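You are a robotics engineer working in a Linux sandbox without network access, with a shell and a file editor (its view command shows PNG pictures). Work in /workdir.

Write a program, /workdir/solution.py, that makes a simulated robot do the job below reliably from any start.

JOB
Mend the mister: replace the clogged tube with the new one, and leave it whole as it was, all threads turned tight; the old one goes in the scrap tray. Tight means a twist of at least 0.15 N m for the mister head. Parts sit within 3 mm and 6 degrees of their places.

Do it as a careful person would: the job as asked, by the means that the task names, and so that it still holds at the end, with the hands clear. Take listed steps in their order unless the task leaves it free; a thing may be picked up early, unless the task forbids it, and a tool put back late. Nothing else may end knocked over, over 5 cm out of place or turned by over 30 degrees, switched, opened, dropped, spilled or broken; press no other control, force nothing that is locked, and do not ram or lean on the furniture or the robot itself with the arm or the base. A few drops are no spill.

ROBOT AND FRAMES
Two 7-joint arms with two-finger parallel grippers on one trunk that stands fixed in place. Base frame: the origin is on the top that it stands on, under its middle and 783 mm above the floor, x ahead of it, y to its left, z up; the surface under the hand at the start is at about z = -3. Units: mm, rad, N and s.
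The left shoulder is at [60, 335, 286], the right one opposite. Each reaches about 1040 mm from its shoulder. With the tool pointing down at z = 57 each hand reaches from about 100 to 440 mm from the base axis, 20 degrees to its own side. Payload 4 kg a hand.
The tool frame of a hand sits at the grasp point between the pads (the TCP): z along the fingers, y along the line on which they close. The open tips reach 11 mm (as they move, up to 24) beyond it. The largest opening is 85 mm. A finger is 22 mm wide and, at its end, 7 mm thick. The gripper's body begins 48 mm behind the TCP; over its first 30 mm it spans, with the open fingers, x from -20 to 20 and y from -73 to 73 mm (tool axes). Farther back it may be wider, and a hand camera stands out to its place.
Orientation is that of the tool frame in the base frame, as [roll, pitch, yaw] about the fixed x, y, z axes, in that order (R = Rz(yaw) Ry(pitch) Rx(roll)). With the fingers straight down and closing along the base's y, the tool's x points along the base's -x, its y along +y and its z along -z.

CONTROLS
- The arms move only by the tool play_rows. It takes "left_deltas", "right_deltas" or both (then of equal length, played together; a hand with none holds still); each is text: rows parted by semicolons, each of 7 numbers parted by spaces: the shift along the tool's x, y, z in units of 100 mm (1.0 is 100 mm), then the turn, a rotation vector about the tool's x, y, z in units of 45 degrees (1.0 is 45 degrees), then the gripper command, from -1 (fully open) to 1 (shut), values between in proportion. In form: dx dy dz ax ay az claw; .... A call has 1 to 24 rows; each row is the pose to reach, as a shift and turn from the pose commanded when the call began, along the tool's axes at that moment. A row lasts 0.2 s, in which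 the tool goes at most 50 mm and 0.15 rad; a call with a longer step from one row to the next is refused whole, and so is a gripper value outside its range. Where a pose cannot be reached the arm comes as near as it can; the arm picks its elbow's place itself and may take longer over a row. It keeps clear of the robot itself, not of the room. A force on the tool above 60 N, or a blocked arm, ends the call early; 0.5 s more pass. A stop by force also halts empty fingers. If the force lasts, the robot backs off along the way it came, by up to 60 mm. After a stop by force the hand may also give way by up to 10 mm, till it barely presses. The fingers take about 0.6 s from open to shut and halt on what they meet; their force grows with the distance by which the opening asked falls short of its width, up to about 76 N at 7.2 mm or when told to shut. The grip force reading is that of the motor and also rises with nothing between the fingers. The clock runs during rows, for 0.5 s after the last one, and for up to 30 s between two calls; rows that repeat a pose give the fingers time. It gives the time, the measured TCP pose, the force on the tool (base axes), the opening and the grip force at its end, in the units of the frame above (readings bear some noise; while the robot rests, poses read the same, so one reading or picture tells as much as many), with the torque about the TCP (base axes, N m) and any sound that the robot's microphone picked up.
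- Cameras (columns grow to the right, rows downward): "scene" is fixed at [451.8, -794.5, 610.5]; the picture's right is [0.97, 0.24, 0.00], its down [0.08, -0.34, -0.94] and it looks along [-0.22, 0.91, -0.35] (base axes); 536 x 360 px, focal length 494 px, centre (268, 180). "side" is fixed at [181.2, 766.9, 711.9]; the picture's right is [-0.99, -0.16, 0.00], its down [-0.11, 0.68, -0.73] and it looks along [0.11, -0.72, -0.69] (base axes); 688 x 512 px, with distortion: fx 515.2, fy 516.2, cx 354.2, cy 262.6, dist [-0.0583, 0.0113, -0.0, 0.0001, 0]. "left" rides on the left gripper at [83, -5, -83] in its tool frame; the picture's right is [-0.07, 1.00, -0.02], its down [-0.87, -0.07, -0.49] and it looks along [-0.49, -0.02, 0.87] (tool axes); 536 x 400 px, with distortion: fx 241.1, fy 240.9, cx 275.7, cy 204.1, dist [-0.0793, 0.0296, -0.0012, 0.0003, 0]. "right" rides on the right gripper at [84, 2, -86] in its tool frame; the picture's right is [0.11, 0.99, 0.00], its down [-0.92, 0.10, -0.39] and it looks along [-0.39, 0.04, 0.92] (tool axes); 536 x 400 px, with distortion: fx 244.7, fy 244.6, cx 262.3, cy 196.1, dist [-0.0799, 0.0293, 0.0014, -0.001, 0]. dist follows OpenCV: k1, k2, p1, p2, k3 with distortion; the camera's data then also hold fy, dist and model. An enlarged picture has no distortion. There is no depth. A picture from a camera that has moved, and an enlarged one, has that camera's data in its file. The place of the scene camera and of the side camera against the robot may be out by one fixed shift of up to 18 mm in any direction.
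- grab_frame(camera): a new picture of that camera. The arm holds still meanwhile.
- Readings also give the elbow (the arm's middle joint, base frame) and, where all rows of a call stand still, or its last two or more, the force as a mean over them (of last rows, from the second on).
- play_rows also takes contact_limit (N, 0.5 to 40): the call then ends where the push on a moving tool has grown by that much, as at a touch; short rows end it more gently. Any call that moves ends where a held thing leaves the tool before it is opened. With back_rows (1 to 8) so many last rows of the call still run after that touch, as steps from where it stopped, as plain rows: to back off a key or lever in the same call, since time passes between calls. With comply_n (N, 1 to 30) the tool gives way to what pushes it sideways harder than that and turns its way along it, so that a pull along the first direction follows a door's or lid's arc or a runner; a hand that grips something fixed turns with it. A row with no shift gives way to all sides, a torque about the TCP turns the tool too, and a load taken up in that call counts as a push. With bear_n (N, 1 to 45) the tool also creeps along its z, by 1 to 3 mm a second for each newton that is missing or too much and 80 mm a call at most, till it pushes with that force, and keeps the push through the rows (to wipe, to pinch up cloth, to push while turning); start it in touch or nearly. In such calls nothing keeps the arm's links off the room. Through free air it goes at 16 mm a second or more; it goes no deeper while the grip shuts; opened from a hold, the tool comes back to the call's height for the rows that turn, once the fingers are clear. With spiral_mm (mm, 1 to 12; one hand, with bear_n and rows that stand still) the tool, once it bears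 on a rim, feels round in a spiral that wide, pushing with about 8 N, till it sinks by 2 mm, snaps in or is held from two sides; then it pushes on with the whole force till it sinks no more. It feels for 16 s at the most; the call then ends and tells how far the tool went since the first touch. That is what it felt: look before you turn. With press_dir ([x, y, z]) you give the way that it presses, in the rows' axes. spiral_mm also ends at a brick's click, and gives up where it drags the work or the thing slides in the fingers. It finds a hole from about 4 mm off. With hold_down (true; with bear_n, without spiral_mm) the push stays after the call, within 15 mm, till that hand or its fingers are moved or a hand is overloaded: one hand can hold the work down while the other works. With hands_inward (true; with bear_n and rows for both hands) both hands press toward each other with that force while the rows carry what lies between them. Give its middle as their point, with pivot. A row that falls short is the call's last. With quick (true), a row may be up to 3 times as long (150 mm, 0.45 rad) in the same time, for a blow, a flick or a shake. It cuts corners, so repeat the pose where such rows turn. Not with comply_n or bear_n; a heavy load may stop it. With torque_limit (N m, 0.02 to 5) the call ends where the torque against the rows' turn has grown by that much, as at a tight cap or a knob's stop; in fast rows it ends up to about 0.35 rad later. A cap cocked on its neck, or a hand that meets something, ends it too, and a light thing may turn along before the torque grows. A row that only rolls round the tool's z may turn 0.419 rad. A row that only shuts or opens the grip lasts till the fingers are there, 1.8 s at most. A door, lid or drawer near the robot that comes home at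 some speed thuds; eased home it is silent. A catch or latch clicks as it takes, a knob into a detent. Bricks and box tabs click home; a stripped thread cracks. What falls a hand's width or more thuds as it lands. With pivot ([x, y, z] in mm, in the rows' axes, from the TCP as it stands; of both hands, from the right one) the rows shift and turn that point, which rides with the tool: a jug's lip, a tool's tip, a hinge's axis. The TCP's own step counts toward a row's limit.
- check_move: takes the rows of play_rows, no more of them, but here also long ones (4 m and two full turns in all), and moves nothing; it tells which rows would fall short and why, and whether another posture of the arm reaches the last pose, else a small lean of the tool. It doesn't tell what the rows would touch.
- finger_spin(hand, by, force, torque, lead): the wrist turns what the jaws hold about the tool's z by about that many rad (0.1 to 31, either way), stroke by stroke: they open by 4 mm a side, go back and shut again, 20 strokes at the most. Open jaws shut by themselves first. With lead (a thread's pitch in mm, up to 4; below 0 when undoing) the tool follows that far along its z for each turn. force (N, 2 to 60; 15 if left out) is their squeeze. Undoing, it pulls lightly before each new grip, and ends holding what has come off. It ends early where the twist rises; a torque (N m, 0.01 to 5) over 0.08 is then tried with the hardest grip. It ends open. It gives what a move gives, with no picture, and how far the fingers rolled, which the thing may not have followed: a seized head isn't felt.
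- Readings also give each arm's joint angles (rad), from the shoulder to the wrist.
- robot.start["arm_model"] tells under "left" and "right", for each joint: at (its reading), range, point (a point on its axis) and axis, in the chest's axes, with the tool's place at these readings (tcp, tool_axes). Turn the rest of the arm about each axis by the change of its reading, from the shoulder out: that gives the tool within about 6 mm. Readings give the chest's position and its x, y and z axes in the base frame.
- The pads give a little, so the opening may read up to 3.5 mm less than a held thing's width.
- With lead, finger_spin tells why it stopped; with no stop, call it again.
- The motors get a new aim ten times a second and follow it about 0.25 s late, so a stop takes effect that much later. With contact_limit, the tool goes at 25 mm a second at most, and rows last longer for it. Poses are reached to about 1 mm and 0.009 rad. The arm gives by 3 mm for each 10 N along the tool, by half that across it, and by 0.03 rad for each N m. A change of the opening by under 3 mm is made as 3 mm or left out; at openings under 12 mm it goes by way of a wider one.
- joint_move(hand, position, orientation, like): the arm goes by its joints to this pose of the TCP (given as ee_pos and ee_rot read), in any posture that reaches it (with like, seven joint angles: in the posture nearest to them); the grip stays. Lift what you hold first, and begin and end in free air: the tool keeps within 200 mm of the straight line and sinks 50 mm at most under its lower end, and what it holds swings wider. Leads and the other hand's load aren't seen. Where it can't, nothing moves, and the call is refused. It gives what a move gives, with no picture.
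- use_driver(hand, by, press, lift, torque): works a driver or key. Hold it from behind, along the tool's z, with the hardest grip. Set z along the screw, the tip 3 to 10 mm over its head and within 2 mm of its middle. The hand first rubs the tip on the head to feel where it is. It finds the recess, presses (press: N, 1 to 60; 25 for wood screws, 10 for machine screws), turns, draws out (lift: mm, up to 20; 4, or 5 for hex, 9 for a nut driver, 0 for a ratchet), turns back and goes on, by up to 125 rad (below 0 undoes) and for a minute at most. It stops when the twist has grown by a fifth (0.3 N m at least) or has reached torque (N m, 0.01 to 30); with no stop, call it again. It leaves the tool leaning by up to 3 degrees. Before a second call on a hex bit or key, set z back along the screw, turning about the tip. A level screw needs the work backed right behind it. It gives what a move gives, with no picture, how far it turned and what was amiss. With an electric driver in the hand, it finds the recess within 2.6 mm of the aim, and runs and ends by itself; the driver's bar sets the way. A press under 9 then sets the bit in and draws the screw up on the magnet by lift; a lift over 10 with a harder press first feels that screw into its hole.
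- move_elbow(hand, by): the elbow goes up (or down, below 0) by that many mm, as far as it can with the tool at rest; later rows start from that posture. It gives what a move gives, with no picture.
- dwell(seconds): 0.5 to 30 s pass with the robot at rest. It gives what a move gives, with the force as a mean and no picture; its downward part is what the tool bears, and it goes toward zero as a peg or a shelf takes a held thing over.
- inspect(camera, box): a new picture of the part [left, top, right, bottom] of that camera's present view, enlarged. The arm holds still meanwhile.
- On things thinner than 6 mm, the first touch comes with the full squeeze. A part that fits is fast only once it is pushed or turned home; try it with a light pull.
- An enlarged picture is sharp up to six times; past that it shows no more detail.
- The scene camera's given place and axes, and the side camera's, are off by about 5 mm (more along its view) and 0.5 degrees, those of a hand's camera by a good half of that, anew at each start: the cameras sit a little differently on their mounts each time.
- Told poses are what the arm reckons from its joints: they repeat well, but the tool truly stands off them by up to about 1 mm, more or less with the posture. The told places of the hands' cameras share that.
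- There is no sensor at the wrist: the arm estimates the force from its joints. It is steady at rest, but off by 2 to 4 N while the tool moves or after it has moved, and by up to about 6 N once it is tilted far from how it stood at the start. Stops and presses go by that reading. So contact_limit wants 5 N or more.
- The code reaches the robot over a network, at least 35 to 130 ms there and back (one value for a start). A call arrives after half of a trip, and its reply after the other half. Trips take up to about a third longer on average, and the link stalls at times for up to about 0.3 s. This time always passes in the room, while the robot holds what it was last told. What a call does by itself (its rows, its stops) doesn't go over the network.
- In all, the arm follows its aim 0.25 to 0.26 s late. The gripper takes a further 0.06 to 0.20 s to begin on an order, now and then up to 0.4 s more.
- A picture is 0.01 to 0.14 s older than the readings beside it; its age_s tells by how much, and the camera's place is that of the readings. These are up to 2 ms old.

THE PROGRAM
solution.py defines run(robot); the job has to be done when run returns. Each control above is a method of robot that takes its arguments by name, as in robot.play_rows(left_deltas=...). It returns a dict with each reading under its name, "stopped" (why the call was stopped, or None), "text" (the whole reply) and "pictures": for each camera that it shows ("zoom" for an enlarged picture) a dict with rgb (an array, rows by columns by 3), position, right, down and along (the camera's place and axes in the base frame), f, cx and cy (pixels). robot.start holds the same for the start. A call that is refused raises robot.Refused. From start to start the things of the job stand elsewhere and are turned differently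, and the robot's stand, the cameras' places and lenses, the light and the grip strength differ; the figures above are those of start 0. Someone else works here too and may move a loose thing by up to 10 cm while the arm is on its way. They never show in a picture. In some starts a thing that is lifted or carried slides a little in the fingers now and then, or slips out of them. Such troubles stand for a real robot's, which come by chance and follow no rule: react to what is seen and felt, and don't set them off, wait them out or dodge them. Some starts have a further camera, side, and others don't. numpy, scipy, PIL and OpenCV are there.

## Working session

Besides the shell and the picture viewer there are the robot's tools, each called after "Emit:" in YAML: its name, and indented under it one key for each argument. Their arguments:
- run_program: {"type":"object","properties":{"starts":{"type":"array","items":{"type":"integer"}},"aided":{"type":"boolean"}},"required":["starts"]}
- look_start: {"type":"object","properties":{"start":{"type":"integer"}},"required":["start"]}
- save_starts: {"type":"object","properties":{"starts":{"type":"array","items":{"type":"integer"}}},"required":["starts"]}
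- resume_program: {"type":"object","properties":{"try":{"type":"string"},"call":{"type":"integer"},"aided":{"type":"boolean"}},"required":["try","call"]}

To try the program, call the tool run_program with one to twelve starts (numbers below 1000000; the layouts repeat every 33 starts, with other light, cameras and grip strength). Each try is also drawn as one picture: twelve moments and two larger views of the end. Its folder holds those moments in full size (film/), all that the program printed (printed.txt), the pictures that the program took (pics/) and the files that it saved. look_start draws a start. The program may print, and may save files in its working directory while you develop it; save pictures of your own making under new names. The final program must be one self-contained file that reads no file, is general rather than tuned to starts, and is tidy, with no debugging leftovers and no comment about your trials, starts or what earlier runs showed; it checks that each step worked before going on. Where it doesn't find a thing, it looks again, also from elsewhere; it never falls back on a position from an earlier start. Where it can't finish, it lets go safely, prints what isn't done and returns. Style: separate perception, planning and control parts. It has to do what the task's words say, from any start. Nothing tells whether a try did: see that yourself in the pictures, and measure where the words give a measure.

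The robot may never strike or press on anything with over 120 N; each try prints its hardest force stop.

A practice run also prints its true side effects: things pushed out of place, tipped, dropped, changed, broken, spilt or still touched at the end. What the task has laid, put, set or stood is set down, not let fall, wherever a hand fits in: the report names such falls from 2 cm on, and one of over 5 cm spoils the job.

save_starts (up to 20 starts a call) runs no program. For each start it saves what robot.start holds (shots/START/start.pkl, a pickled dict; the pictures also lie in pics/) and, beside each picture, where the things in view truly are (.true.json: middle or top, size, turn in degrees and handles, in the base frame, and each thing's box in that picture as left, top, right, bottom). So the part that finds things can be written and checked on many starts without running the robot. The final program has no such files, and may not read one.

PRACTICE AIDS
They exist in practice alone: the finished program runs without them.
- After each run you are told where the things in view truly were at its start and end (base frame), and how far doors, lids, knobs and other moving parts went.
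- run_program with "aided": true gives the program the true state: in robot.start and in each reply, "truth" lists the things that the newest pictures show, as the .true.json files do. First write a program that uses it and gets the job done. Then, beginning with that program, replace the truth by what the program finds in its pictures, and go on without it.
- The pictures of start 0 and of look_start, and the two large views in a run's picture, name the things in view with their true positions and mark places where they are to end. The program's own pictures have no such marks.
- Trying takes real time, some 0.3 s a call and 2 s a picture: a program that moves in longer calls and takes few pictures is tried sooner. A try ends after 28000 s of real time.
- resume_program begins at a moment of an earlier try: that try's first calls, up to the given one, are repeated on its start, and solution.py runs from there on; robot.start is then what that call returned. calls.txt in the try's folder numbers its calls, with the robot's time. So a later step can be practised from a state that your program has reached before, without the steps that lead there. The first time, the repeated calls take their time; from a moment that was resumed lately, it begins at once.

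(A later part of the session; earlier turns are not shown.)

```bash
cd /workdir && cat src/4_control.py src/5_job.py
```

```text
# =================================================================== control

FULL_OPENING = 85.0


class Link:
    """The robot, with its newest readings."""

    def __init__(self, robot):
        self.robot, self.readings = robot, robot.start

    def call(self, control, **arguments):
        try:
            reply = getattr(self.robot, control)(**arguments)
        except self.robot.Refused as refusal:
            raise Trouble(f"{control} was refused: {refusal}") from refusal
        if "left_ee_pos" in reply:
            self.readings = reply
        return reply


class Hand:
    """Moves one hand and keeps track of what it holds."""

    def __init__(self, link, side):
        self.link, self.side = link, side
        self.arm = Arm(link.robot.start, side)
        self.aim = self.pose
        self.opening = self.width
        self.held = self.grasp = None

    def reading(self, name):
        return np.array(self.link.readings[f"{self.side}_{name}"], float)

    @property
    def pose(self):
        return pose(self.reading("ee_pos"), Rotation.from_euler("xyz", self.reading("ee_rot")).as_rotvec())

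    @property
    def height(self):
        return self.reading("ee_pos")[2]

    @property
    def q(self):
        return self.reading("joint angles")

    @property
    def width(self):
        return float(self.reading("grip_width"))

    @property
    def twist(self):
        """The moment on the tool about the upright: above 0 where it is turning something in from above."""
        return self.reading("moment")[2]

    @property
    def balls(self):
        balls = np.vstack([gripper_balls(self.width), finger_balls(self.width)])
        return np.column_stack([place(self.pose, balls[:, :3]), balls[:, 3]])

    def take(self, thing):
        """Note that the hand holds the thing, as that stands now."""
        self.held, self.grasp = thing, np.linalg.inv(self.pose) @ thing.pose

    def carry_along(self):
        """Move the held thing's pose along with the hand, or report that it is gone."""
        thing = self.held
        if thing:
            thing.pose = self.pose @ self.grasp
            if self.width < 3:
                self.held = self.grasp = None
                raise Trouble(f"the {thing.name} slipped out of the fingers")

    def follow(self, poses, **limits):
        """Play the poses as rows.  Tells whether one of the limits ended them early."""
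        for first in range(0, len(poses), 24):
            part = poses[first:first + 24]
            claw = np.clip(1 - 2 * self.opening / FULL_OPENING, -1, 1)
            rows = [(*shift / 100, *turn / (np.pi / 4), claw) for shift, turn in (offset(self.aim, p) for p in part)]
            text = "; ".join(" ".join(f"{value:.5f}" for value in row) for row in rows)
            reply = self.link.call("play_rows", **{f"{self.side}_deltas": text}, **limits)
            stopped = reply["stopped"] or ("out of reach" if "out of reach" in reply["text"] else None)
            self.aim = self.pose if stopped else part[-1]
            self.carry_along()
            if stopped and (not limits or "blocked" in stopped):
                raise Trouble(f"the {self.side} arm was stopped ({stopped})")
            if stopped:
                return True
        return False

    def move(self, goal, step=25.0):
        """Go straight to a pose through free air."""
        self.follow(straight(self.aim, goal, step))

    def feel(self, goal, step=5.0, force=8.0):
        """Go straight toward a pose and stop at a touch.  Tells whether it stopped."""
        return self.follow(straight(self.aim, goal, step, 0.04), contact_limit=force)

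    def settle(self, goal):
        """Go to a pose in free air, and take out what the measured pose then lacks."""
        self.move(goal)
        distance, angle = apart(self.pose, goal)
        if distance > 0.8 or angle > 0.012:
            self.aim = self.pose
            self.move(goal)

    def return_to(self, goal):
        """Go back to a pose from which the hand has given way."""
        distance, angle = apart(self.pose, goal)
        if distance > 1.2 or angle > 0.015:
            self.aim = self.pose
            self.move(goal, step=3)

    def roll(self, angle, step, pitch=0.0, **limits):
        """Roll about the tool's z, advancing like a screw of this pitch."""
        count = int(abs(angle) / step) + 1
        angles = np.linspace(0, angle, count + 1)[1:]
        return self.follow([self.aim @ pose(Z * pitch * a / TURN, Z * a) for a in angles], **limits)

    def feel_round(self, force):
        """Bear down on a rim and feel round in a spiral until the held thing sinks in."""
        self.follow([self.aim] * 3, bear_n=force, spiral_mm=5, press_dir=(-self.aim[2, :3]).tolist())
        self.aim = self.pose

    def set_opening(self, opening):
        if abs(opening - self.opening) > 1:
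            self.opening = opening
            self.follow([self.aim] * 3)

    def release(self, opening):
        self.held = self.grasp = None
        self.set_opening(opening)

    def swing(self, goal):
        """Go by the joints to a posture, in stretches that stay near a straight line."""
        line = joint_line(self.q, goal, 0.05)
        tools = self.arm.forward(line)[0]
        track = tools[:, :3, 3]
        bulge = np.linalg.norm(track - np.linspace(track[0], track[-1], len(track)), axis=1).max()
        if bulge > 120 or track[:, 2].min() < track[[0, -1], 2].min() - 30:
            self.swing(line[len(line) // 2])
            self.swing(goal)
            return
        reply = self.link.call("joint_move", hand=self.side, position=track[-1].tolist(), like=goal.tolist(),
                               orientation=Rotation.from_matrix(tools[-1, :3, :3]).as_euler("xyz").tolist())
        self.aim = self.pose if reply["stopped"] else tools[-1]
        self.carry_along()
        if reply["stopped"]:
            raise Trouble(f"the {self.side} arm was stopped ({reply['stopped']})")

    def travel(self, way, rows):
        """Go along a way of postures: by these rows, or by the joints where there are none."""
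        if rows is None:
            for posture in way[1:]:
                self.swing(posture)
        else:
            self.follow(rows)



# =================================================================== the job

ATTEMPTS, MOST_STROKES = 5, 8
FIT_FORCE = 40.0
HEAD_OPENING, STUB_OPENING = 46.0, 32.0
STOP_TWIST, FINAL_TWIST = 0.35, 0.5


class Job:
    """The steps of the repair.  Each begins from what is seen and held, so it can be tried again."""

    def __init__(self, robot):
        self.link = Link(robot)
        self.left, self.right = Hand(self.link, "left"), Hand(self.link, "right")
        self.scene = Scene()
        self.room = Room(self.scene, self.left.pose)
        self.eyes = Eyes(self.link, self.scene, self.left, self.right)
        self.hold = None

    # ---- going, looking and gripping

    def plan(self, hand, **options):
        return Planner(self.room, hand, self.right if hand is self.left else self.left, **options)

    def go(self, hand, choices, what, wrist=None, **options):
        """Take the hand to the beginning of the best of these (route, cost) choices, and give that route."""
        planner = self.plan(hand)
        for route, posture in self.plan(hand, **options).best(choices, wrist):
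            way = planner.way(posture)
            if way is not None:
                hand.travel(way, planner.as_rows(way, route))
                hand.settle(route[0])
                return route
        raise Trouble(f"there is no room to {what}")

    def seek(self, thing):
        """Find a thing, from where the hands are or else from other places."""
        if self.right.held:
            self.right.return_to(self.hold)
        places = lookouts(thing, self.scene.table, self.left.held)
        while not self.eyes.locate(thing):
            if not places:
                raise Trouble(f"the {thing.name} is not to be seen")
            try:
                self.go(self.left, places.pop(0), "look")
            except Trouble:
                continue
        self.room.admit(thing)

    def reach(self, hand, thing, choices, what, **options):
        """Go before a thing, following it if it has been moved; gives the route as the thing stands now."""
        for _ in range(ATTEMPTS):
            route, before = self.go(hand, choices(), what, **options), thing.pose
            self.seek(thing)
            route = thing.pose @ np.linalg.inv(before) @ route
            distance, angle = apart(hand.pose, route[0])
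            if distance < 12 and angle < 0.2:
                hand.settle(route[0])
                return route
        raise Trouble(f"the {thing.name} does not stay in its place")

    def grip(self, hand, thing, choices, opening, width, **options):
        """Close the fingers on a thing of this width; gives the route: hover, grip and what follows."""
        hand.set_opening(opening)
        route = self.reach(hand, thing, choices, f"grip the {thing.name}", **options)
        hand.feel(route[1])
        if apart(hand.pose, route[1])[0] < 4:
            hand.set_opening(0)
            if abs(hand.width - width) < 4.5:
                hand.take(thing)
                return route
            hand.set_opening(opening)
        hand.move(route[0])
        raise Trouble(f"the fingers missed the {thing.name}")

    def bring(self, choices, what, target=None, **options):
        """Carry the held thing to the beginning of the best of these routes of its own; gives the tool's route."""
        left = self.left
        for _ in range(ATTEMPTS):
            grasp = left.grasp
            if target:
                route = self.reach(left, target, partial(for_tool, choices, grasp), what, **options)
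            else:
                route = self.go(left, for_tool(choices, grasp), what, **options)
            self.eyes.check_grasp(left)
            route = route @ grasp @ np.linalg.inv(left.grasp)
            if apart(grasp, left.grasp)[1] < 0.15:
                left.settle(route[0])
                return route
        raise Trouble(f"the {left.held.name} does not stay still in the fingers")

    def set_down(self, goal, beyond):
        """Lower the held thing to a tool pose and on until it touches.  Gives how far above the pose that was."""
        left = self.left
        if not left.feel(shifted(goal, 6 * Z)):
            left.feel(shifted(goal, -beyond * Z), step=1.2, force=6)
        return left.height - goal[2, 3]

    def put_in(self, route, slack, complaint):
        """Lower the held thing into or over the neck, feeling for the way if it stops more than `slack` too high."""
        left = self.left
        if slack < self.set_down(route[1], 4) < 25:
            left.feel_round(10)
        if left.height - route[1][2, 3] > slack:
            left.move(route[0])
            raise Trouble(complaint)

    def let_go(self, opening):
        """Open the left hand and draw it clear."""
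        left = self.left
        left.release(opening)
        left.move(shifted(backed(left.aim, 25), (HOVER - 25) * Z))

    # ---- the steps

    def find_things(self):
        scene = self.scene
        self.go(self.right, right_lookout(scene.table), "look at the table", wrist=0.0)
        self.go(self.left, lookouts(scene.bottle, scene.table, None)[0], "look at the table")
        for thing in (scene.bottle, scene.head, scene.holder, scene.new_tube, scene.tray):
            self.seek(thing)
        self.eyes.map_table()
        self.room.enclose()

    def hold_bottle(self):
        scene, bottle = self.scene, self.scene.bottle
        self.grip(self.right, bottle, partial(bottle_grips, bottle), FULL_OPENING, 2 * BOTTLE_RADIUS * scene.scale - 1.5,
                  ignore=[bottle, scene.head])
        self.hold = self.right.pose
        self.seek(scene.head)

    def grip_head(self, sense):
        """Grip the head from above, ready for half a turn in this sense (1 tightens, -1 undoes, 0 for none)."""
        left, scene = self.left, self.scene
        if left.held:
            self.let_go(HEAD_OPENING)
        return self.grip(left, scene.head, partial(shroud_grips, scene.head, sense), HEAD_OPENING, HEAD_WIDTH * scene.scale,
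                         ignore=[scene.head, scene.bottle, *scene.tubes])

    def unscrew_head(self):
        """Undo the head by half turns until a light pull lifts it off."""
        left = self.left
        for count in range(MOST_STROKES):
            self.grip_head(-1)
            left.roll(-np.pi, ROW_JOINT_STEP, PITCH * self.scene.scale)
            if count > 3 or self.scene.height_on(self.scene.head, self.scene.bottle) > THREAD_START - 2:
                seat = left.aim
                if not left.feel(backed(seat, 9), step=1.5, force=6) and not left.feel(backed(seat, 50)):
                    return
                left.feel(seat, step=1.5)
        raise Trouble("the mister head does not come off")

    def park_head(self):
        left, scene = self.left, self.scene
        if not left.held:
            self.seek(scene.head)
        if scene.on_axis(scene.head, scene.bottle):
            self.unscrew_head()
        if left.held:
            route = self.bring(lambda grasp: parking_places(scene), "stand the mister head")
            self.set_down(route[1], 8)
            self.let_go(HEAD_OPENING)
        self.seek(scene.old_tube)

    def pick_tube(self, tube, leans, onward, **options):
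        """Take a tube by its stub, with the lean (each has a cost) that best suits its onward routes, and lift it."""
        left, scene = self.left, self.scene
        for lean in leans:
            grasp = np.linalg.inv(stub_grip(tube, lean))
            leans[lean] += self.plan(left, load=(tube, grasp), **options).rate(for_tool(onward, grasp))[0].min()
        route = self.grip(left, tube, partial(tube_picks, tube, leans), STUB_OPENING, 2 * STUB_RADIUS * tube.scale,
                          ignore=[tube] + [home for home in (scene.bottle, scene.holder) if scene.on_axis(tube, home)])
        if left.feel(shifted(route[1], 16 * Z), step=2, force=FIT_FORCE) or left.feel(route[2], force=12):
            left.feel(route[1])
            self.let_go(STUB_OPENING)
            raise Trouble(f"the {tube.name} is caught")

    def scrap_old_tube(self):
        left, scene = self.left, self.scene
        tube, lays = scene.old_tube, partial(tray_lays, scene.tray, scene.old_tube)
        if left.held is not tube:
            self.seek(tube)
            if scene.in_tray(tube):
                return
            self.pick_tube(tube, dict.fromkeys(np.radians([65, 50, 38, -38, -50, -65]), 0.0), lays, opening=LAY_OPENING)
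        route = self.bring(lays, "lay the tube in the tray", scene.tray, opening=LAY_OPENING)
        self.set_down(route[1], 1)
        self.let_go(LAY_OPENING)
        self.seek(tube)
        if not scene.in_tray(tube):
            raise Trouble("the clogged tube does not lie in the tray")

    def fit_new_tube(self):
        left, scene = self.left, self.scene
        tube, ways_in = scene.new_tube, lambda grasp: insertions(scene.bottle, TUBE_SEAT, NECK_TOP + 14)
        if left.held is not tube:
            self.seek(tube)
            if scene.seated(tube, TUBE_SEAT):
                return
            leans = {lean: 3 * abs(lean) for lean in np.radians([0, 20, -20, 40, -40, 65, -65, 90])}
            self.pick_tube(tube, leans, ways_in, ignore=[scene.bottle])
        route = self.bring(ways_in, "put the tube in", scene.bottle, ignore=[scene.bottle])
        self.put_in(route, 9, "the new tube does not go into the bottle")
        left.feel(shifted(left.aim, (route[1][2, 3] - 9 - left.height) * Z), step=1.2, force=FIT_FORCE)
        left.move(shifted(left.aim, (left.height - left.aim[2, 3]) * Z))
        self.let_go(STUB_OPENING)
        self.seek(tube)
        if not scene.seated(tube, TUBE_SEAT):
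            raise Trouble("the new tube does not sit in the neck")

    def tighten_by_half_a_turn(self, quick):
        """Turn the held head in.  Tells whether it came tight: then the twist has been built up to its final value."""
        left = self.left
        slack = np.clip(left.twist, 0, 0.2)
        for angle in [np.pi] if quick else [np.pi / 3] * 3:
            stopped = left.roll(angle, angle / 23, PITCH * self.scene.scale, torque_limit=STOP_TWIST)
            if stopped or left.twist - slack > STOP_TWIST:
                for _ in range(10):
                    if left.twist - slack < FINAL_TWIST:
                        left.roll(0.02, 0.015)
                if left.twist - slack > STOP_TWIST:
                    return True
        return False

    def screw_head_on(self):
        left, scene = self.left, self.scene
        head, bottle = scene.head, scene.bottle
        if not left.held:
            self.seek(head)
        fresh = not scene.on_axis(head, bottle)
        if fresh:
            if not left.held:
                left.move(self.grip_head(0)[0])
            route = self.bring(lambda grasp: insertions(bottle, THREAD_START, TUBE_SEAT + TUBE_LENGTH + 10, sense=1),
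                               "put the head on", bottle, ignore=[bottle, scene.new_tube])
            self.put_in(route, 3.2, "the mister head does not go onto the neck")
        for count in range(MOST_STROKES):
            if count or not fresh:
                self.grip_head(1)
            if self.tighten_by_half_a_turn(quick=fresh and count < 3):
                break
        else:
            raise Trouble("the mister head does not come tight")
        self.let_go(HEAD_OPENING)
        self.seek(head)
        if not scene.seated(head, HEAD_SEAT):
            self.unscrew_head()
            raise Trouble("the mister head came tight before it was home")

    def clear_hands(self):
        right = self.right
        if right.held:
            right.return_to(self.hold)
            right.release(FULL_OPENING)
            right.move(shifted(right.aim, 8 * Z - HOVER * level(azimuth_of(right.aim[:3, 2]))), step=12)

    def give_up(self):
        """Put down what the left hand holds, and take both hands clear."""
        left, scene = self.left, self.scene
        try:
            if left.held:
                self.let_go(left.width + 20)
            self.clear_hands()
        except Trouble as trouble:
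            print(f"The hands are not clear: {trouble}.")


def run(robot):
    job = Job(robot)
    steps = [("find the things", job.find_things),
             ("hold the bottle", job.hold_bottle),
             ("take the head off", job.park_head),
             ("put the clogged tube in the scrap tray", job.scrap_old_tube),
             ("put the new tube in", job.fit_new_tube),
             ("screw the head on tight", job.screw_head_on),
             ("let go of the bottle", job.clear_hands)]
    for number, (name, step) in enumerate(steps):
        for _ in range(ATTEMPTS):
            try:
                step()
                break
            except Trouble as trouble:
                print(f"Trying to {name}: {trouble}.")
        else:
            job.give_up()
            print("Not done: " + "; ".join(name for name, _ in steps[number:]) + ".")
            return
    print("Done: the new tube is in, the head is tight and the clogged tube lies in the scrap tray.")
```

```bash
cd /workdir && cat dev/log.py dev/rec.py dev/stub.py dev/fake.py dev/rd.py dev/pv.py lg.sh; ls runs runs/015* | head -60
```

```text
# ===== call log (development)
_call = Link.call
def _logged(self, control, **arguments):
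    f = open('log.txt', 'a')
    self.n = getattr(self, 'n', 0) + 1
    import inspect as _i
    who = [fr.function for fr in _i.stack(0)[1:9] if fr.function not in ('follow', '_logged', 'run', '<module>', '<lambda>', '<listcomp>', '<dictcomp>', 'main')][:4]
    try:
        r = _call(self, control, **arguments)
    except Trouble as e:
        print(self.n, control, who, 'REFUSED', e, file=f); self.n -= 1; raise
    if control not in ('grab_frame', 'inspect'):
        h = arguments.get('hand') or ('left' if 'left_deltas' in arguments else 'right')
        o = 'right' if h == 'left' else 'left'
        extra = {k: (v.count(';') + 1 if isinstance(v, str) else v) for k, v in arguments.items() if k not in ('like', 'position', 'orientation', 'hand')}
        notes = [l for l in r['text'].split('\n') if not l.startswith(('left', 'right', 'chest', 't:'))]
        print(self.n, 't', r['t'], control[:5], '<'.join(who), list(extra.values()), h[0].upper(), r[h + '_ee_pos'], 'F', r[h + '_contact_force'], 'Mz', r[h + '_moment'][2], r[o + '_moment'][2],
              'w', r[h + '_grip_width'], 'q', np.round(r[h + '_joint angles'], 1).tolist(), r['stopped'] or '', notes or '', file=f)
    else:
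        print(self.n, control, arguments, file=open('looks.txt', 'a'))
    return r
Link.call = _logged

# ===== look recorder (development)
import pickle, time
_TN = {'bottle': 'mister bottle'}
_call2 = Link.call
def _keeping(self, control, **a):
    r = _call2(self, control, **a)
    if control == 'grab_frame':
        if a['camera'] == 'left': self.pics, self.truth = {}, {}
        self.pics[a['camera']] = r['pictures'][a['camera']]
        self.truth.update({t['name']: t for t in r.get('truth') or []})
    return r
Link.call = _keeping
def _note(*a): print(*a, file=open('see.txt', 'a'))
def _wrap(name):
    inner = getattr(Eyes, name)
    def outer(self, arg):
        thing = getattr(arg, 'held', arg); fresh = self.readings is not self.link.readings
        t = time.process_time(); self.look()
        if fresh:
            self.count = getattr(self, 'count', 0) + 1; left, right = self.hands
            pickle.dump(dict(thing=thing.name, pics={c: dict(p, rgb=cv2.imencode('.png', p['rgb'])[1]) for c, p in self.link.pics.items()}, truth=self.link.truth,
                             readings={k: v for k, v in self.link.readings.items() if k not in ('pictures', 'truth')}, held=left.held and left.held.name, grasp=left.grasp, holding=bool(right.held),
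                             belief={t.name: t.pose for t in self.scene.known()}, scale=self.scene.scale, tray=self.scene.tray.scale, table=self.scene.table,
                             cal=[np.median(c, 0) for c in self.calibrations.values()]), open('look%03d.pkl' % self.count, 'wb'))
        self.notes = []; r = inner(self, arg)
        _note('L%d c%d' % (self.count, self.link.n), name[:5], thing.name, r, '%.0fs' % (time.process_time() - t), '|', ' | '.join(self.notes))
        return r
    setattr(Eyes, name, outer)
_wrap('locate'); _wrap('check_grasp')
_best, _believe = Eyes.best_of, Eyes.believe
def _best_of(self, thing, guesses):
    g = _best(self, thing, guesses)
    if guesses: self.notes.append('%s*%d %.2f/%d' % (thing.name.split()[-1] if 'tube' != thing.name[-4:] else thing.name[:3], len(guesses), g.evidence, g.seen))
    return g
def _believed(self, thing, guess):
    if thing.pose is not None: self.notes[-1] += ' d%.1f' % np.linalg.norm(guess.balls(guess.pose)[:, :3] - thing.balls(thing.pose)[:, :3], axis=1).max()
    else: self.notes[-1] += ' new'
    t = self.link.truth.get(_TN.get(thing.name, thing.name))
    if t:
        c = place(guess.pose, np.array([[14.75, 0, 30] if thing is self.scene.head else [0, 0, thing.shape.corners[:, 2].max() / 2]]) * guess.scale)[0]
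        self.notes[-1] += ' E%.1f' % np.linalg.norm(c - t['centre'])
    if thing is self.scene.bottle: self.notes[-1] += ' s%.3f' % guess.scale
    _believe(self, thing, guess)
Eyes.best_of, Eyes.believe = _best_of, _believed

# ===== truth-fed perception (development)
import pickle, time
class Eyes:
    RECORD = True
    def __init__(self, link, scene, left, right):
        self.link, self.scene, self.left, self.right = link, scene, left, right
        self.count = 0
        self.names = {'mister bottle': scene.bottle, 'mister head': scene.head, 'new tube': scene.new_tube, 'clogged tube': scene.old_tube, 'tube holder': scene.holder, 'scrap tray': scene.tray}
        self.fixed = [c for c in ('scene', 'side') if c in link.robot.start['pictures']]
        self.stamp = None

    def look(self, thing):
        if self.stamp is not self.link.readings:
            self.truth, self.pics = {}, {}
            for cam in ['left', 'right'] + self.fixed:
                r = self.link.call('grab_frame', camera=cam)
                self.pics[cam] = r['pictures'].get(cam)
                self.truth.update({t['name']: t for t in r['truth']})
            self.stamp = self.link.readings
            if self.RECORD:
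                self.count += 1
                pics = {c: dict(p, rgb=cv2.imencode('.png', p['rgb'])[1]) for c, p in self.pics.items()}
                pickle.dump(dict(thing=thing.name, pics=pics, truth=self.truth, readings={k: v for k, v in self.link.readings.items() if k not in ('pictures', 'truth')},
                                 held=self.left.held and self.left.held.name, grasp=self.left.grasp, holding=bool(self.right.held),
                                 belief={t.name: t.pose for t in self.scene.known()}), open('look%03d.pkl' % self.count, 'wb'))
        return next((self.truth[n] for n, t in self.names.items() if t is thing and n in self.truth), None)

    def pose_of(self, thing, t):
        scene = self.scene
        c, yaw, tilt = np.array(t['centre'], float), np.radians(t['yaw']), np.radians(t['tilt'])
        if 'pose' in t:
            return t['pose']
        if thing in (scene.bottle, scene.holder):
            return pose((*c[:2], scene.table))
        if thing is scene.tray:
            if thing.pose is not None and np.cos(yaw - azimuth_of(thing.pose[:3, 0])) < 0:
                yaw += np.pi
            return pose((*c[:2], scene.table), Z * yaw)
        if thing is scene.head:
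            if tilt > 0.1: print('HEAD TILTED', t)
            where = pose(c, Z * (yaw + np.pi)) @ pose(np.array([-14.75, 0, -30]) * thing.scale)
            if np.hypot(*(where[:2, 3] - scene.bottle.position[:2])) < 3:
                where[:2, 3] = scene.bottle.position[:2]
            return where
        if tilt < 0.2:
            return pose(c - Z * TUBE_LENGTH / 2 * thing.scale)
        yaw = azimuth_of(thing.pose[:3, 2])
        axis = level(yaw) * np.cos(0.07) + Z * np.sin(0.07)
        return frame(c - axis * TUBE_LENGTH / 2 * thing.scale - 4 * Z, np.cross(level(yaw), Z), axis)

    def locate(self, thing):
        scene = self.scene
        t = self.look(thing)
        if t is None:
            return False
        if thing is scene.bottle:
            scene.scale, scene.table = t['size'][2] / 128, t['foot_top_z'][0]
        if thing is scene.tray and thing.pose is None:
            thing.scale = t['size'] / TRAY_SIZE
        for n, other in self.names.items():
            if n in self.truth and other is not self.left.held and (other is thing or other.pose is not None):
                new = self.pose_of(other, self.truth[n])
                if other.pose is not None and apart(other.pose, new)[0] > 22:
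                    print('  t', self.link.readings['t'], n, 'moved', np.round(new[:3, 3] - other.position), 'tilt', self.truth[n]['tilt'])
                other.pose = new
                if other is self.right.held: self.right.take(other)
        return True

    def map_table(self):
        b = self.scene.bottle.position
        far, side = np.max([t.position[:2] for t in self.scene.known()], 0)
        self.scene.spots = np.array([(x, y, self.scene.table) for x in np.arange(130, far + 50, 15.) for y in np.arange(b[1], side + 15, 15.)]); self.scene.spot_flaws = 0

    def measure_bottle(self, hand):
        bottle = self.scene.bottle
        t = self.look(bottle)
        bottle.pose = self.pose_of(bottle, t)
        hand.take(bottle)
        self.locate(self.scene.head)

    def check_grasp(self, hand):
        thing = hand.held
        t = self.look(thing)
        if t and self.RECORD:
            c = place(thing.pose, np.array([[14.75, 0, 30] if thing is self.scene.head else [0, 0, TUBE_LENGTH / 2]]) * thing.scale)[0]
            if np.linalg.norm(t['centre'] - c) > 3.5: print('  held', thing.name, 'off', np.round(t['centre'] - c, 1), 'tilt', t['tilt'], round(np.degrees(tilt_of(thing.pose))))
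"""Kinematic stand-in for the robot: tests planning and the job's logic on saved layouts."""
import os
os.environ['OMP_NUM_THREADS']=os.environ['OPENBLAS_NUM_THREADS']='1'
import sys,pickle,time,subprocess,importlib.util,traceback,numpy as np
sys.path.insert(0,'/workdir/dev')
from vis import truth
from scipy.spatial.transform import Rotation
def module():
    f=f'/tmp/sol_{os.getpid()}.py'
    subprocess.run(['/workdir/build.sh','stub'],env=dict(os.environ,OUT=f))
    spec=importlib.util.spec_from_file_location('S',f); S=importlib.util.module_from_spec(spec); spec.loader.exec_module(S); S.Eyes.RECORD=False
    return S
S=module(); pose=S.pose; Z=S.Z
class Fake:
    class Refused(Exception): pass
    def __init__(s,n,move=None):
        d=pickle.load(open(f'/workdir/shots/{n}/start.pkl','rb')); t=truth(n); d['pictures']={}
        s.start=d; s.t=0; s.arm={h:S.Arm(d,h) for h in('left','right')}
        s.q={h:np.array(d[h+'_joint angles']) for h in s.arm}; s.w={h:85. for h in s.arm}
        s.aim={h:s.tool(h) for h in s.arm}; d.update(s.reply())
        s.s=k=t['mister bottle']['size'][2]/128; z=t['mister bottle']['foot_top_z'][0]; s.z=z
        xy={'b':np.array(t['mister bottle']['centre'][:2]),'h':np.array(t['tube holder']['centre'][:2]),'t':np.array(t['scrap']['top'][:2])}
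        yaw=np.radians(t['scrap']['yaw']); s.size=[t['scrap']['size'][0]+7,t['scrap']['size'][1]+7,30]
        if move is not None:
            r=np.random.default_rng(move*100+n)
            for _ in range(200):
                new=dict(xy); w=r.choice(list('bht')); new[w]=xy[w]+r.uniform(40,100)*S.level(r.uniform(0,7))[:2]
                out=lambda p:np.linalg.norm(np.maximum(0,np.abs((p-new['t'])@pose(turn=Z*yaw)[:2,:2])-np.array(s.size[:2])/2))
                if np.linalg.norm(new['b']-new['h'])>75 and out(new['b'])>45 and out(new['h'])>35 and out(np.array([60,330]))>70 and new['t'][1]<xy['t'][1]+20 and new['b'][1]>xy['b'][1]-40 and np.linalg.norm(new[w]-[60,330])>120: xy=new;break
        s.xy=xy
        B=pose((*xy['b'],z)); H=pose((*xy['h'],z)); s.thread=0.
        s.P={'mister bottle':B,'tube holder':H,'scrap tray':pose((*xy['t'],z),Z*yaw),'mister head':B@pose(Z*115*k,Z*np.radians(t['mister head']['yaw']+180+(move or 0)*77)),
             'clogged tube':B@pose(Z*10*k),'new tube':H@pose(Z*5.7*k)}
        s.held=None; s.swings=0
    def tool(s,h): return s.arm[h].forward(s.q[h][None])[0][0]
    def reply(s,stopped=None,text=''):
        r={'t':round(s.t,1),'stopped':stopped,'text':text}
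        for h in s.arm:
            T=s.tool(h); m=max(0,-(getattr(s,'thread',0) or 0))*14*(s.held=='mister head' if hasattr(s,'held') else 0)
            r.update({h+'_ee_pos':T[:3,3].round(1).tolist(),h+'_ee_rot':Rotation.from_matrix(T[:3,:3]).as_euler('xyz'),h+'_joint angles':s.q[h],h+'_grip_width':round(s.w[h],1),h+'_contact_force':0,h+'_moment':[0,0,round(m if h=='left' else -m,2)]})
        return r
    def grab_frame(s,camera):
        return dict(pictures={},truth=[dict(name=n,pose=P.copy(),centre=P[:3,3],yaw=0,tilt=0,size=s.size if 'tray' in n else [0,0,128*s.s],foot_top_z=[s.z]) for n,P in s.P.items() if n!='clogged tube' or s.thread is None])
    def joint_move(s,hand,position,orientation,like):
        s.t+=np.abs(s.q[hand]-like).max()/0.3; s.q[hand]=np.array(like); s.aim[hand]=s.tool(hand); s.swings+=1
        if hand=='left' and s.held: s.P[s.held]=s.tool(hand)@s.grasp
        return s.reply()
    def play_rows(s,left_deltas=None,right_deltas=None,contact_limit=None,torque_limit=None,**k):
        h='left' if left_deltas else 'right'; rows=np.array([[float(v) for v in r.split()] for r in (left_deltas or right_deltas).split(';')])
        A=prev=s.aim[h]; s.t+=.6; goals=[A@pose(r[:3]*100,r[3:6]*np.pi/4) for r in rows]
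        for g in goals:
            d,a=S.offset(prev,g); prev=g
            if np.linalg.norm(d)>50 or np.linalg.norm(a)>(0.419 if np.linalg.norm(a[:2])<1e-3 else 0.15): raise s.Refused('long step')
        for r,g in zip(rows,goals):
            s.t+=.2; q,ok=s.arm[h].solve(g[None],s.q[h][None],8)
            if not ok[0] or s.arm[h].margin(q).min()<0: s.aim[h]=s.tool(h); return s.reply(text='out of reach')
            if h=='left' and s.held:
                new=g@s.grasp; d,a=S.offset(s.P[s.held],new); B=s.P['mister bottle']; rel=np.linalg.inv(B)@new; over=np.hypot(*rel[:2,3])<5
                if s.held=='mister head' and s.thread is not None:
                    if d[2]>0.9: return s.reply('touch')
                    s.thread+=a[2]
                    if s.thread>2.2*S.TURN+0.01: s.thread=None
                    elif s.thread<-0.03 and torque_limit: s.q[h]=q[0]; s.aim[h]=g; s.P[s.held]=new; return s.reply('torque')
                elif contact_limit and d[2]<0 and rel[2,3]<(121.6*s.s if s.held=='mister head' else 10*s.s)*over-.1:
                    if s.held=='mister head' and over: s.thread=2.2*S.TURN
                    return s.reply('touch')
                s.P[s.held]=new
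            s.q[h]=q[0]; s.aim[h]=g; w=(1-r[6])/2*85
            if h=='right': s.w[h]=max(w,58*s.s); continue
            if s.held and w>s.w[h]:
                if s.held=='clogged tube': s.drop=S.place(s.P[s.held],np.array([[0,0,120*s.s]]))[0,2]-s.z-4-13*s.s; P=s.P[s.held]; hd=S.level(S.azimuth_of(P[:3,2])); s.P[s.held]=S.frame(P[:3,3],np.cross(hd,Z),S.unit(hd+.07*Z))
                s.held=None
            if not s.held:
                s.w[h]=w
                for n,z,wd in(('mister head',50,24),('clogged tube',135,12),('new tube',135,12)):
                    if w<wd and np.linalg.norm(S.place(s.P[n],np.array([[0,0,z*s.s]]))[0]-g[:3,3])<30:
                        s.held=n; s.grasp=np.linalg.inv(g)@s.P[n]; s.w[h]=wd*s.s
                        if 'tube' in n: s.leans=getattr(s,'leans',[])+[int(round(np.degrees(np.arctan2(-s.grasp[0,2],-s.grasp[2,2]))))]
                        break
        return s.reply()
def one(a):
    import io,contextlib
    n,move=a
    os.makedirs(f'/tmp/fake/{n}_{move}',exist_ok=True); os.chdir(f'/tmp/fake/{n}_{move}'); open('log.txt','w')
    f=Fake(n,move); t=time.process_time(); out=io.StringIO()
    with contextlib.redirect_stdout(out):
        try: S.run(f)
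        except Exception: print(' '.join(traceback.format_exc().split())[-260:])
    lines=list(dict.fromkeys(l for l in out.getvalue().split('\n') if l and not l.startswith(('Done','Not done'))))
    return f"{n} {move} {'ok' if 'Done' in out.getvalue() else 'FAIL '+str({k:v.round().tolist() for k,v in f.xy.items()})} t={f.t:.0f} cpu={time.process_time()-t:.0f} swings={f.swings} leans={getattr(f,'leans',0)} drop={getattr(f,'drop',-1):.0f} "+'\n    '.join(lines)
if __name__=='__main__':
    from multiprocessing import Pool
    ns=eval(sys.argv[1]); moves=eval(sys.argv[2]) if len(sys.argv)>2 else [None]
    import re,collections
    with Pool(2) as p: R=p.map(one,[(n,m) for m in moves for n in ns],1)
    open('/tmp/fake/all.txt','w').write('\n'.join(R))
    bad=[r for r in R if 'FAIL' in r or 'Trying' in r]; print(len(R),'runs',len(bad),'with trouble',sum('FAIL' in r for r in R),'failed')
    for r in bad[:10]: print(r[:420])
    for k in('t','cpu','swings','drop'): print(k,np.percentile([float(re.search(rf' {k}=(\S+)',r).group(1)) for r in R if 'FAIL' not in r] or [0],[0,50,90,100]),end='; ')
    print(collections.Counter(re.search(r'leans=(\S+)',r).group(1) for r in R))
import pickle,glob,sys,cv2,numpy as np
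sys.path.insert(0,'/workdir/dev')
from vis import save
def look(run,n):
    d=pickle.load(open(f'/workdir/runs/{run}/look{n:03d}.pkl','rb'))
    for p in d['pics'].values(): p['rgb']=cv2.imdecode(p['rgb'],1)
    return d
def count(run): return len(glob.glob(f'/workdir/runs/{run}/look*.pkl'))
def label(im,t):
    im=im.copy(); cv2.putText(im,t,(3,14),0,.45,(255,255,0),1,cv2.LINE_AA); return im
RUNS=sorted(f.split('/')[-2] for f in glob.glob('/workdir/runs/01[234]*/look001.pkl'))
def module(*parts):
    import types
    S=types.ModuleType('S'); src=''.join(open(f).read() for p in parts for f in sorted(glob.glob(f'/workdir/src/{p}_*.py')))
    open('/tmp/S.py','w').write(src); exec(compile(src,'/tmp/S.py','exec'),S.__dict__); return S
def tool(d,h):
    from scipy.spatial.transform import Rotation
    T=np.eye(4); T[:3,3]=d['readings'][h+'_ee_pos']; T[:3,:3]=Rotation.from_euler('xyz',d['readings'][h+'_ee_rot']).as_matrix(); return T
def bright(im,g=.6): return (255*(im/255.)**g).astype(np.uint8)
NAMES={'mister bottle':'bottle','mister head':'head','new tube':'new_tube','clogged tube':'old_tube','tube holder':'holder','scrap tray':'tray'}
def true_scale(run):
    from vis import truth
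    t=truth(int(run.split('start')[1])) if int(run.split('start')[1])<40 else look(run,1)['truth']
    return (t['mister bottle']['size'][2]+t['new tube']['size'][2]+t['tube holder']['size'][2])/(128+139+86)
def true_pose(S,d,name,s):
    t=d['truth'].get(name)
    if t is None: return None
    c,yaw,tilt=np.array(t['centre'],float),np.radians(t['yaw']),t['tilt']; Z=S.Z
    if name=='mister bottle': return S.pose(c-Z*64*s)
    if name=='tube holder': return S.pose(c-Z*43*s)
    if name=='scrap tray': return S.pose(c-Z*t['size'][2]/2,Z*yaw)
    if name=='mister head': return S.pose(c,Z*(yaw+np.pi))@S.pose(np.array([-14.75,0,-30])*s)
    if tilt<10: return S.pose(c-Z*69.5*s)
    B=d['belief'][name].copy(); B[:3,3]=c-B[:3,2]*69.5*s; return B
"""helpers to test perception on recorded looks"""
import os
os.environ['OMP_NUM_THREADS']=os.environ['OPENBLAS_NUM_THREADS']='1'
import sys; sys.path.insert(0,'/workdir/dev')
from rd import *
cv2.setNumThreads(1)
np.set_printoptions(precision=1,suppress=True,linewidth=220)
S=module(0,1,2)
def hand_balls(d):
    out=[]
    for h in('left','right'):
        w=d['readings'][h+'_grip_width']; b=np.vstack([S.gripper_balls(w),S.finger_balls(w)]); b[:,:3]=S.place(tool(d,h),b[:,:3]); out.append(b)
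    return np.vstack(out)
CAL={}
def views(run,d):
    if run not in CAL:
        d1=look(run,1); CAL[run]={}
        for c in('left','right'):
            v=S.View(d1['pics'][c],tool(d1,c),hand_balls(d1)); CAL[run][c]=(S.mounting_error(v,d1['readings'][c+'_grip_width']),v.white)
    out=[]
    for c in('left','right'):
        v=S.View(d['pics'][c],tool(d,c),hand_balls(d)); v.eye+=v.tool[:3,:3]@CAL[run][c][0]; v.white=CAL[run][c][1]; out.append(v)
    return out
def true_scene(run,d):
    sc=S.Scene(); sc.scale=s=true_scale(run)
    for n,a in NAMES.items(): getattr(sc,a).pose=true_pose(S,d,n,s)
    if 'scrap tray' in d['truth']: sc.tray.scale=d['truth']['scrap tray']['size']/S.TRAY_SIZE
    return sc
def others(sc,thing): return [p for t in sc.known() if t is not thing and t is not sc.tray for p in t.solids()]
def overlay(v,g,oth,size=380,text='',extra=None):
    P=S.outline(g,v,oth)[0]
    if len(P)<3: P=g.balls(g.pose)[:,:3]
    uv=v.pixels(P)[0]; c=(uv.min(0)+uv.max(0))/2; h=min(max(np.ptp(uv,axis=0).max()*.6,25),270); k=size/(2*h)
    M=np.array([[k,0,size/2-k*c[0]],[0,k,size/2-k*c[1]]])
    im=cv2.warpAffine(bright(v.rgb,.7),M,(size,size),flags=cv2.INTER_CUBIC)
    for q in uv: cv2.circle(im,tuple((M@(*q,1)*16).astype(int)),14,(255,0,255),-1,cv2.LINE_AA,4)
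    return label(im,text)
#!/bin/bash
# lg.sh RUN FROM TO : compact log
awk -v a=$2 -v b=$3 '$1>=a && $1<=b' /workdir/runs/$1/log.txt | sed -e 's/play_ //; s/stopped in row \([0-9]*\) (\w* hand): the \(\w*\)[^[]*/STOP\1 \2 /; s/\[.hardest.*//; s/, / /g; s/<[a-z_]* \[/ [/' | { if [ -z "$Q" ]; then sed -e 's/ q \[[^]]* \([-0-9.]*\)\]/ q7 \1/'; else cat; fi; } | cut -c1-${W:-230}
runs:
003_start0
004_start0
005_start0
006_start0
007_start0
008_start0
009_start0
010_start0
011_start0
012_start0
012_start2
012_start3
013_start1
013_start10
013_start11
013_start3
013_start4
013_start7
013_start8
013_start9
014_start12
014_start14
014_start16
014_start22
014_start3
014_start5
015_start14
015_start3

runs/015_start14:
calls.txt
film
film.png
log.txt
look001.pkl
look002.pkl
look003.pkl
look004.pkl
look005.pkl
look006.pkl
look007.pkl
look008.pkl
look009.pkl
look010.pkl
look011.pkl
look012.pkl
look013.pkl
look014.pkl
look015.pkl
look016.pkl
look017.pkl
look018.pkl
look019.pkl
look020.pkl
look021.pkl
look022.pkl
look023.pkl
look024.pkl
look025.pkl
```

```bash
cd /workdir && cut -c1-260 runs/015_start14/see.txt | head -40; echo; cut -c1-260 runs/015_start3/see.txt | head -40
```

```text
L1 c7 locat bottle True 2s | bottle*3 0.38/205 new E2.3 s0.940
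L1 c7 locat mister head True 2s | head*1 0.35/169 | head*14 0.57/202 new E1.5
L1 c7 locat tube holder True 1s | holder*3 0.65/181 new E3.2
L1 c7 locat new tube True 0s | new*1 0.60/136 | new*1 -1.50/0 new E2.1
L1 c7 locat scrap tray True 4s | tray*3 0.70/173 new E3.3
L2 c12 locat bottle True 2s | holder*1 0.72/142 d1.6 E2.4 | tray*1 0.67/147 d1.2 E2.7 | head*1 0.63/331 d2.3 E1.7 | bottle*1 0.73/241 d2.6 E1.6 s0.937
L3 c17 locat mister head True 1s | bottle*1 0.50/118 d3.2 E3.3 s0.935 | holder*1 0.72/159 d1.1 E1.6 | tray*1 0.72/95 d1.4 E2.1 | head*1 0.62/363 d3.2 E1.4
L3 c17 locat mister head True 0s | 
L4 c22 locat mister head True 0s | bottle*1 0.57/92 d0.7 E3.8 s0.934 | holder*1 0.78/161 d0.8 E1.7 | tray*1 0.69/65 d3.5 E4.0 | head*1 0.65/429 d0.8 E1.0
L5 c35 locat mister head True 1s | bottle*1 0.53/96 d1.2 E4.4 s0.934 | holder*1 0.77/127 d0.4 E1.4 | tray*1 0.62/128 d2.8 E5.1 | head*1 0.71/405 d0.5 E0.7
L6 c48 locat mister head True 0s | bottle*1 0.54/102 d0.6 E3.4 s0.933 | holder*1 0.76/163 d0.4 E1.7 | tray*1 0.67/66 d1.9 E5.4 | head*1 0.64/422 d2.1 E1.4
L7 c62 locat mister head True 0s | bottle*1 0.52/106 d0.6 E4.0 s0.933 | holder*1 0.78/128 d0.5 E1.3 | tray*1 0.64/131 d2.0 E5.8 | head*1 0.71/400 d0.8 E0.8
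L8 c73 check mister head None 1s | head*5 0.61/251 d4.7 E1.0
L9 c80 locat clogged tube True 1s | bottle*1 0.38/305 | holder*1 0.75/153 d1.6 E1.3 | tray*1 0.60/95 d3.0 E8.2 | head*1 0.66/248 d0.7 E1.2 | clo*1 0.56/173 new E1.1
L9 c80 locat clogged tube True 0s | 
L10 c85 locat clogged tube True 1s | bottle*1 0.57/227 d2.0 E3.3 s0.929 | holder*1 0.78/109 d0.8 E1.9 | tray*1 0.63/95 d0.8 E9.0 | head*1 0.55/284 d0.8 E1.0 | clo*1 0.64/159 d1.5 E1.1
L11 c94 locat scrap tray True 0s | bottle*1 0.61/138 d1.8 E2.8 s0.929 | holder*1 0.63/112 d0.1 E1.9 | head*1 0.47/102 d0.4 E1.3 | tray*1 0.61/206 d6.5 E4.6
L12 c97 check clogged tube None 0s | clo*5 0.58/173 d1.2 E0.7
L13 c104 locat clogged tube True 1s | bottle*1 0.59/137 d0.4 E3.1 s0.929 | holder*1 0.58/139 d0.4 E1.7 | tray*1 0.64/217 d2.4 E2.5 | head*1 0.47/101 d0.2 E1.3 | clo*1 0.41/255 d15.1 E6.8
L13 c104 locat new tube True 0s | new*1 0.49/128 d1.6 E2.8
L14 c109 locat new tube True 1s | bottle*1 0.60/255 d1.0 E2.3 s0.927 | holder*1 0.79/199 d0.7 E1.4 | tray*1 0.59/129 d2.7 E2.5 | head*1 0.56/251 d0.6 E1.2 | new*1 0.56/215 d2.1 E1.5
L15 c118 locat bottle True 1s | holder*1 0.79/193 d0.6 E2.0 | tray*1 0.62/95 d4.6 E6.4 | head*1 0.58/222 d0.3 E1.2 | bottle*1 0.50/214 d0.9 E1.8 s0.926
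L16 c121 check new tube None 0s | new*5 0.51/203 d1.3 E1.0
L17 c131 locat new tube True 1s | bottle*1 0.37/171 | holder*1 0.79/187 d0.1 E1.9 | tray*1 0.64/95 d1.7 E8.1 | head*1 0.58/244 d0.3 E1.0 | new*1 0.72/166 d1.6 E1.5
L17 c131 locat mister head True 0s | 
L18 c136 locat mister head True 1s | bottle*1 0.52/255 d1.8 E1.4 s0.924 | holder*1 0.78/158 d0.8 E2.6 | tray*1 0.61/95 d1.0 E8.9 | head*1 0.66/249 d0.4 E0.9
L19 c146 locat bottle True 0s | holder*1 0.76/142 d0.4 E2.3 | tray*1 0.64/133 d3.0 E6.6 | bottle*1 0.50/164 d0.9 E1.9 s0.922
L20 c149 check mister head None 0s | head*5 0.56/295 d2.1 E1.8
L21 c159 locat bottle True 0s | holder*1 0.71/125 d0.4 E2.7 | tray*1 0.64/131 d0.3 E6.6 | bottle*1 0.51/170 d1.6 E1.8 s0.921
L22 c162 check mister head None 0s | head*5 0.55/290 d0.7 E1.9
L23 c172 locat bottle True 0s | holder*1 0.77/114 d1.1 E3.5 | tray*1 0.61/125 d1.0 E5.8 | bottle*1 0.53/169 d0.9 E1.8 s0.920
L24 c176 check mister head None 1s | head*5 0.54/291 d0.7 E1.6
L25 c188 locat mister head True 0s | bottle*1 0.43/121 d1.2 E2.6 s0.919 | holder*1 0.67/72 d0.3 E3.3 | tray*1 0.63/97 d1.4 E4.5 | head*1 0.62/428 d5.8 E0.9
L26 c199 locat mister head True 0s | bottle*1 0.41/119 d0.1 E2.6 s0.918 | holder*1 0.71/115 d1.0 E2.4 | tray*1 0.55/55 d2.3 E3.4 | head*1 0.64/453 d0.9 E1.7
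L27 c209 locat mister head True 0s | bottle*1 0.41/116 d0.1 E2.6 s0.917 | holder*1 0.71/99 d0.2 E2.1 | tray*1 0.61/112 d2.4 E4.3 | head*1 0.63/428 d1.1 E1.3
L28 c222 locat mister head True 0s | bottle*1 0.42/117 d0.3 E2.5 s0.916 | holder*1 0.70/114 d0.3 E2.4 | tray*1 0.65/48 d3.0 E3.1 | head*1 0.65/457 d1.7 E1.6
L29 c236 locat mister head True 1s | bottle*1 0.54/102 d0.7 E2.9 s0.916 | holder*1 0.78/124 d0.3 E2.5 | tray*1 0.55/123 d3.4 E6.4 | head*1 0.73/345 d4.4 E1.1
L30 c241 locat mister head True 1s | bottle*1 0.54/105 d0.1 E2.9 s0.916 | holder*1 0.75/129 d0.2 E2.7 | tray*1 0.67/117 d1.6 E8.0 | head*1 0.73/350 d0.3 E1.1
L31 c256 locat mister head True 0s | bottle*1 0.42/90 d5.1 E3.3 s0.916 | holder*1 0.73/60 d1.2 E3.1 | tray*1 0.58/106 d1.7 E7.4 | head*1 0.60/336 d3.1 E1.7
L32 c269 locat mister head True 0s | bottle*1 0.43/75 d0.9 E3.2 s0.916 | holder*1 0.75/116 d1.0 E2.6 | tray*1 0.66/109 d1.1 E7.8 | head*1 0.71/352 d1.1 E2.2

L1 c7 locat bottle True 2s | bottle*3 0.41/180 new E8.4 s0.966
L1 c7 locat mister head True 2s | head*1 0.20/227 | head*14 0.66/240 new E3.9
L1 c7 locat tube holder True 1s | holder*3 0.58/119 new E4.8
L1 c7 locat new tube True 0s | new*1 0.59/103 | new*1 -1.50/0 new E3.8
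L1 c7 locat scrap tray True 4s | tray*3 0.67/146 new E5.8
L2 c11 locat bottle True 2s | holder*1 0.70/147 d1.9 E3.9 | tray*1 0.61/197 d2.4 E3.4 | head*1 0.65/397 d2.0 E2.1 | bottle*1 0.65/202 d2.9 E6.2 s0.950
L3 c16 locat mister head True 1s | bottle*1 0.54/153 d2.0 E5.8 s0.949 | holder*1 0.55/147 d2.0 E5.3 | tray*1 0.59/162 d0.9 E2.6 | head*1 0.65/452 d4.0 E3.1
L3 c16 locat mister head True 0s | 
L4 c22 locat mister head True 1s | bottle*1 0.56/167 d2.0 E4.4 s0.950 | holder*1 0.73/164 d1.0 E6.3 | tray*1 0.67/198 d1.4 E3.3 | head*1 0.61/465 d2.3 E2.8
L5 c32 locat mister head True 1s | bottle*1 0.55/170 d0.5 E3.7 s0.951 | holder*1 0.75/183 d0.3 E6.6 | tray*1 0.63/221 d0.5 E3.7 | head*1 0.57/480 d1.8 E2.4
L6 c45 locat mister head True 1s | bottle*1 0.55/176 d0.5 E3.5 s0.952 | holder*1 0.72/164 d0.3 E6.4 | tray*1 0.64/196 d0.3 E3.5 | head*1 0.62/421 d1.6 E2.3
L7 c58 locat mister head True 1s | bottle*1 0.55/180 d0.2 E2.8 s0.953 | holder*1 0.75/176 d0.4 E6.2 | tray*1 0.64/220 d0.4 E3.7 | head*1 0.57/450 d0.3 E3.0
L8 c69 check mister head None 1s | head*5 0.32/289 d2.8 E2.8
L9 c76 locat clogged tube True 1s | bottle*1 0.53/287 d1.8 E2.2 s0.956 | holder*1 0.68/189 d2.3 E4.6 | tray*1 0.59/165 d2.5 E2.1 | head*1 0.39/199 d0.9 E2.4 | clo*1 0.70/88 new E3.1
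L9 c76 locat clogged tube True 0s | 
L10 c81 locat clogged tube True 1s | bottle*1 0.61/294 d0.7 E2.5 s0.960 | holder*1 0.67/258 d0.4 E4.4 | tray*1 0.55/169 d1.2 E1.4 | head*1 0.42/147 d0.9 E1.7 | clo*1 0.67/149 d1.6 E2.3
L11 c93 locat scrap tray True 1s | bottle*1 0.56/229 d1.1 E3.5 s0.961 | holder*1 0.72/240 d2.2 E3.1 | head*1 0.30/193 | tray*1 0.60/202 d3.1 E3.9
L12 c97 check clogged tube None 1s | clo*5 0.53/255 d2.1 E2.4
L13 c105 locat clogged tube True 1s | bottle*1 0.55/232 d0.2 E3.3 s0.962 | holder*1 0.73/241 d0.2 E3.1 | tray*1 0.66/210 d0.5 E4.2 | head*1 0.35/185 | clo*1 0.57/297 d15.7 E4.6
L13 c105 locat new tube True 0s | new*1 0.64/247 d0.7 E2.0
L14 c110 locat new tube True 1s | bottle*1 0.68/250 d0.2 E3.3 s0.964 | holder*1 0.72/199 d0.7 E2.7 | tray*1 0.69/226 d2.2 E4.6 | head*1 0.31/157 | new*1 0.59/193 d0.5 E1.4
L15 c119 locat bottle True 1s | holder*1 0.76/213 d1.3 E3.9 | tray*1 0.63/164 d2.2 E3.8 | head*1 0.36/152 | bottle*1 0.59/271 d0.2 E3.3 s0.964
L16 c122 check new tube None 1s | new*5 0.54/192 d2.6 E1.9
L17 c132 locat new tube True 1s | bottle*1 0.47/255 d1.2 E2.7 s0.963 | holder*1 0.72/205 d0.2 E4.0 | tray*1 0.62/169 d0.6 E3.3 | head*1 0.36/164 | new*1 0.75/162 d1.8 E1.8
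L17 c132 locat mister head True 20s | head*1 0.36/163 | head*15 0.13/499 | head*12 0.35/59 d0.7 E1.6
L18 c137 locat mister head True 0s | bottle*1 0.60/249 d0.6 E1.6 s0.965 | holder*1 0.73/195 d1.0 E3.5 | tray*1 0.61/162 d1.5 E2.3 | head*1 0.39/197 d0.7 E1.9
L19 c146 locat bottle True 0s | holder*1 0.78/218 d1.1 E4.4 | tray*1 0.60/130 d1.2 E2.4 | bottle*1 0.57/230 d0.5 E2.0 s0.966
L20 c149 check mister head None 0s | head*5 0.55/267 d1.0 E1.8
L21 c160 locat mister head True 1s | bottle*1 0.51/187 d1.0 E2.4 s0.966 | holder*1 0.78/190 d0.4 E4.0 | tray*1 0.57/171 d0.6 E2.2 | head*1 0.64/453 d2.4 E1.7
L22 c171 locat mister head True 0s | bottle*1 0.52/172 d0.6 E1.8 s0.967 | holder*1 0.71/171 d0.1 E3.9 | tray*1 0.61/136 d0.4 E2.1 | head*1 0.61/451 d1.5 E1.6
L23 c181 locat mister head True 1s | bottle*1 0.53/163 d0.3 E1.6 s0.967 | holder*1 0.77/188 d0.4 E3.5 | tray*1 0.57/169 d0.3 E2.2 | head*1 0.64/476 d1.3 E2.0
L24 c193 locat mister head True 1s | bottle*1 0.55/167 d0.3 E1.7 s0.968 | holder*1 0.74/164 d0.2 E3.6 | tray*1 0.62/136 d0.5 E2.0 | head*1 0.61/482 d1.1 E1.6
L25 c205 locat mister head True 1s | bottle*1 0.59/146 d0.6 E2.3 s0.968 | holder*1 0.76/191 d0.5 E3.2 | tray*1 0.63/203 d1.8 E3.1 | head*1 0.58/377 d3.2 E1.4
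```

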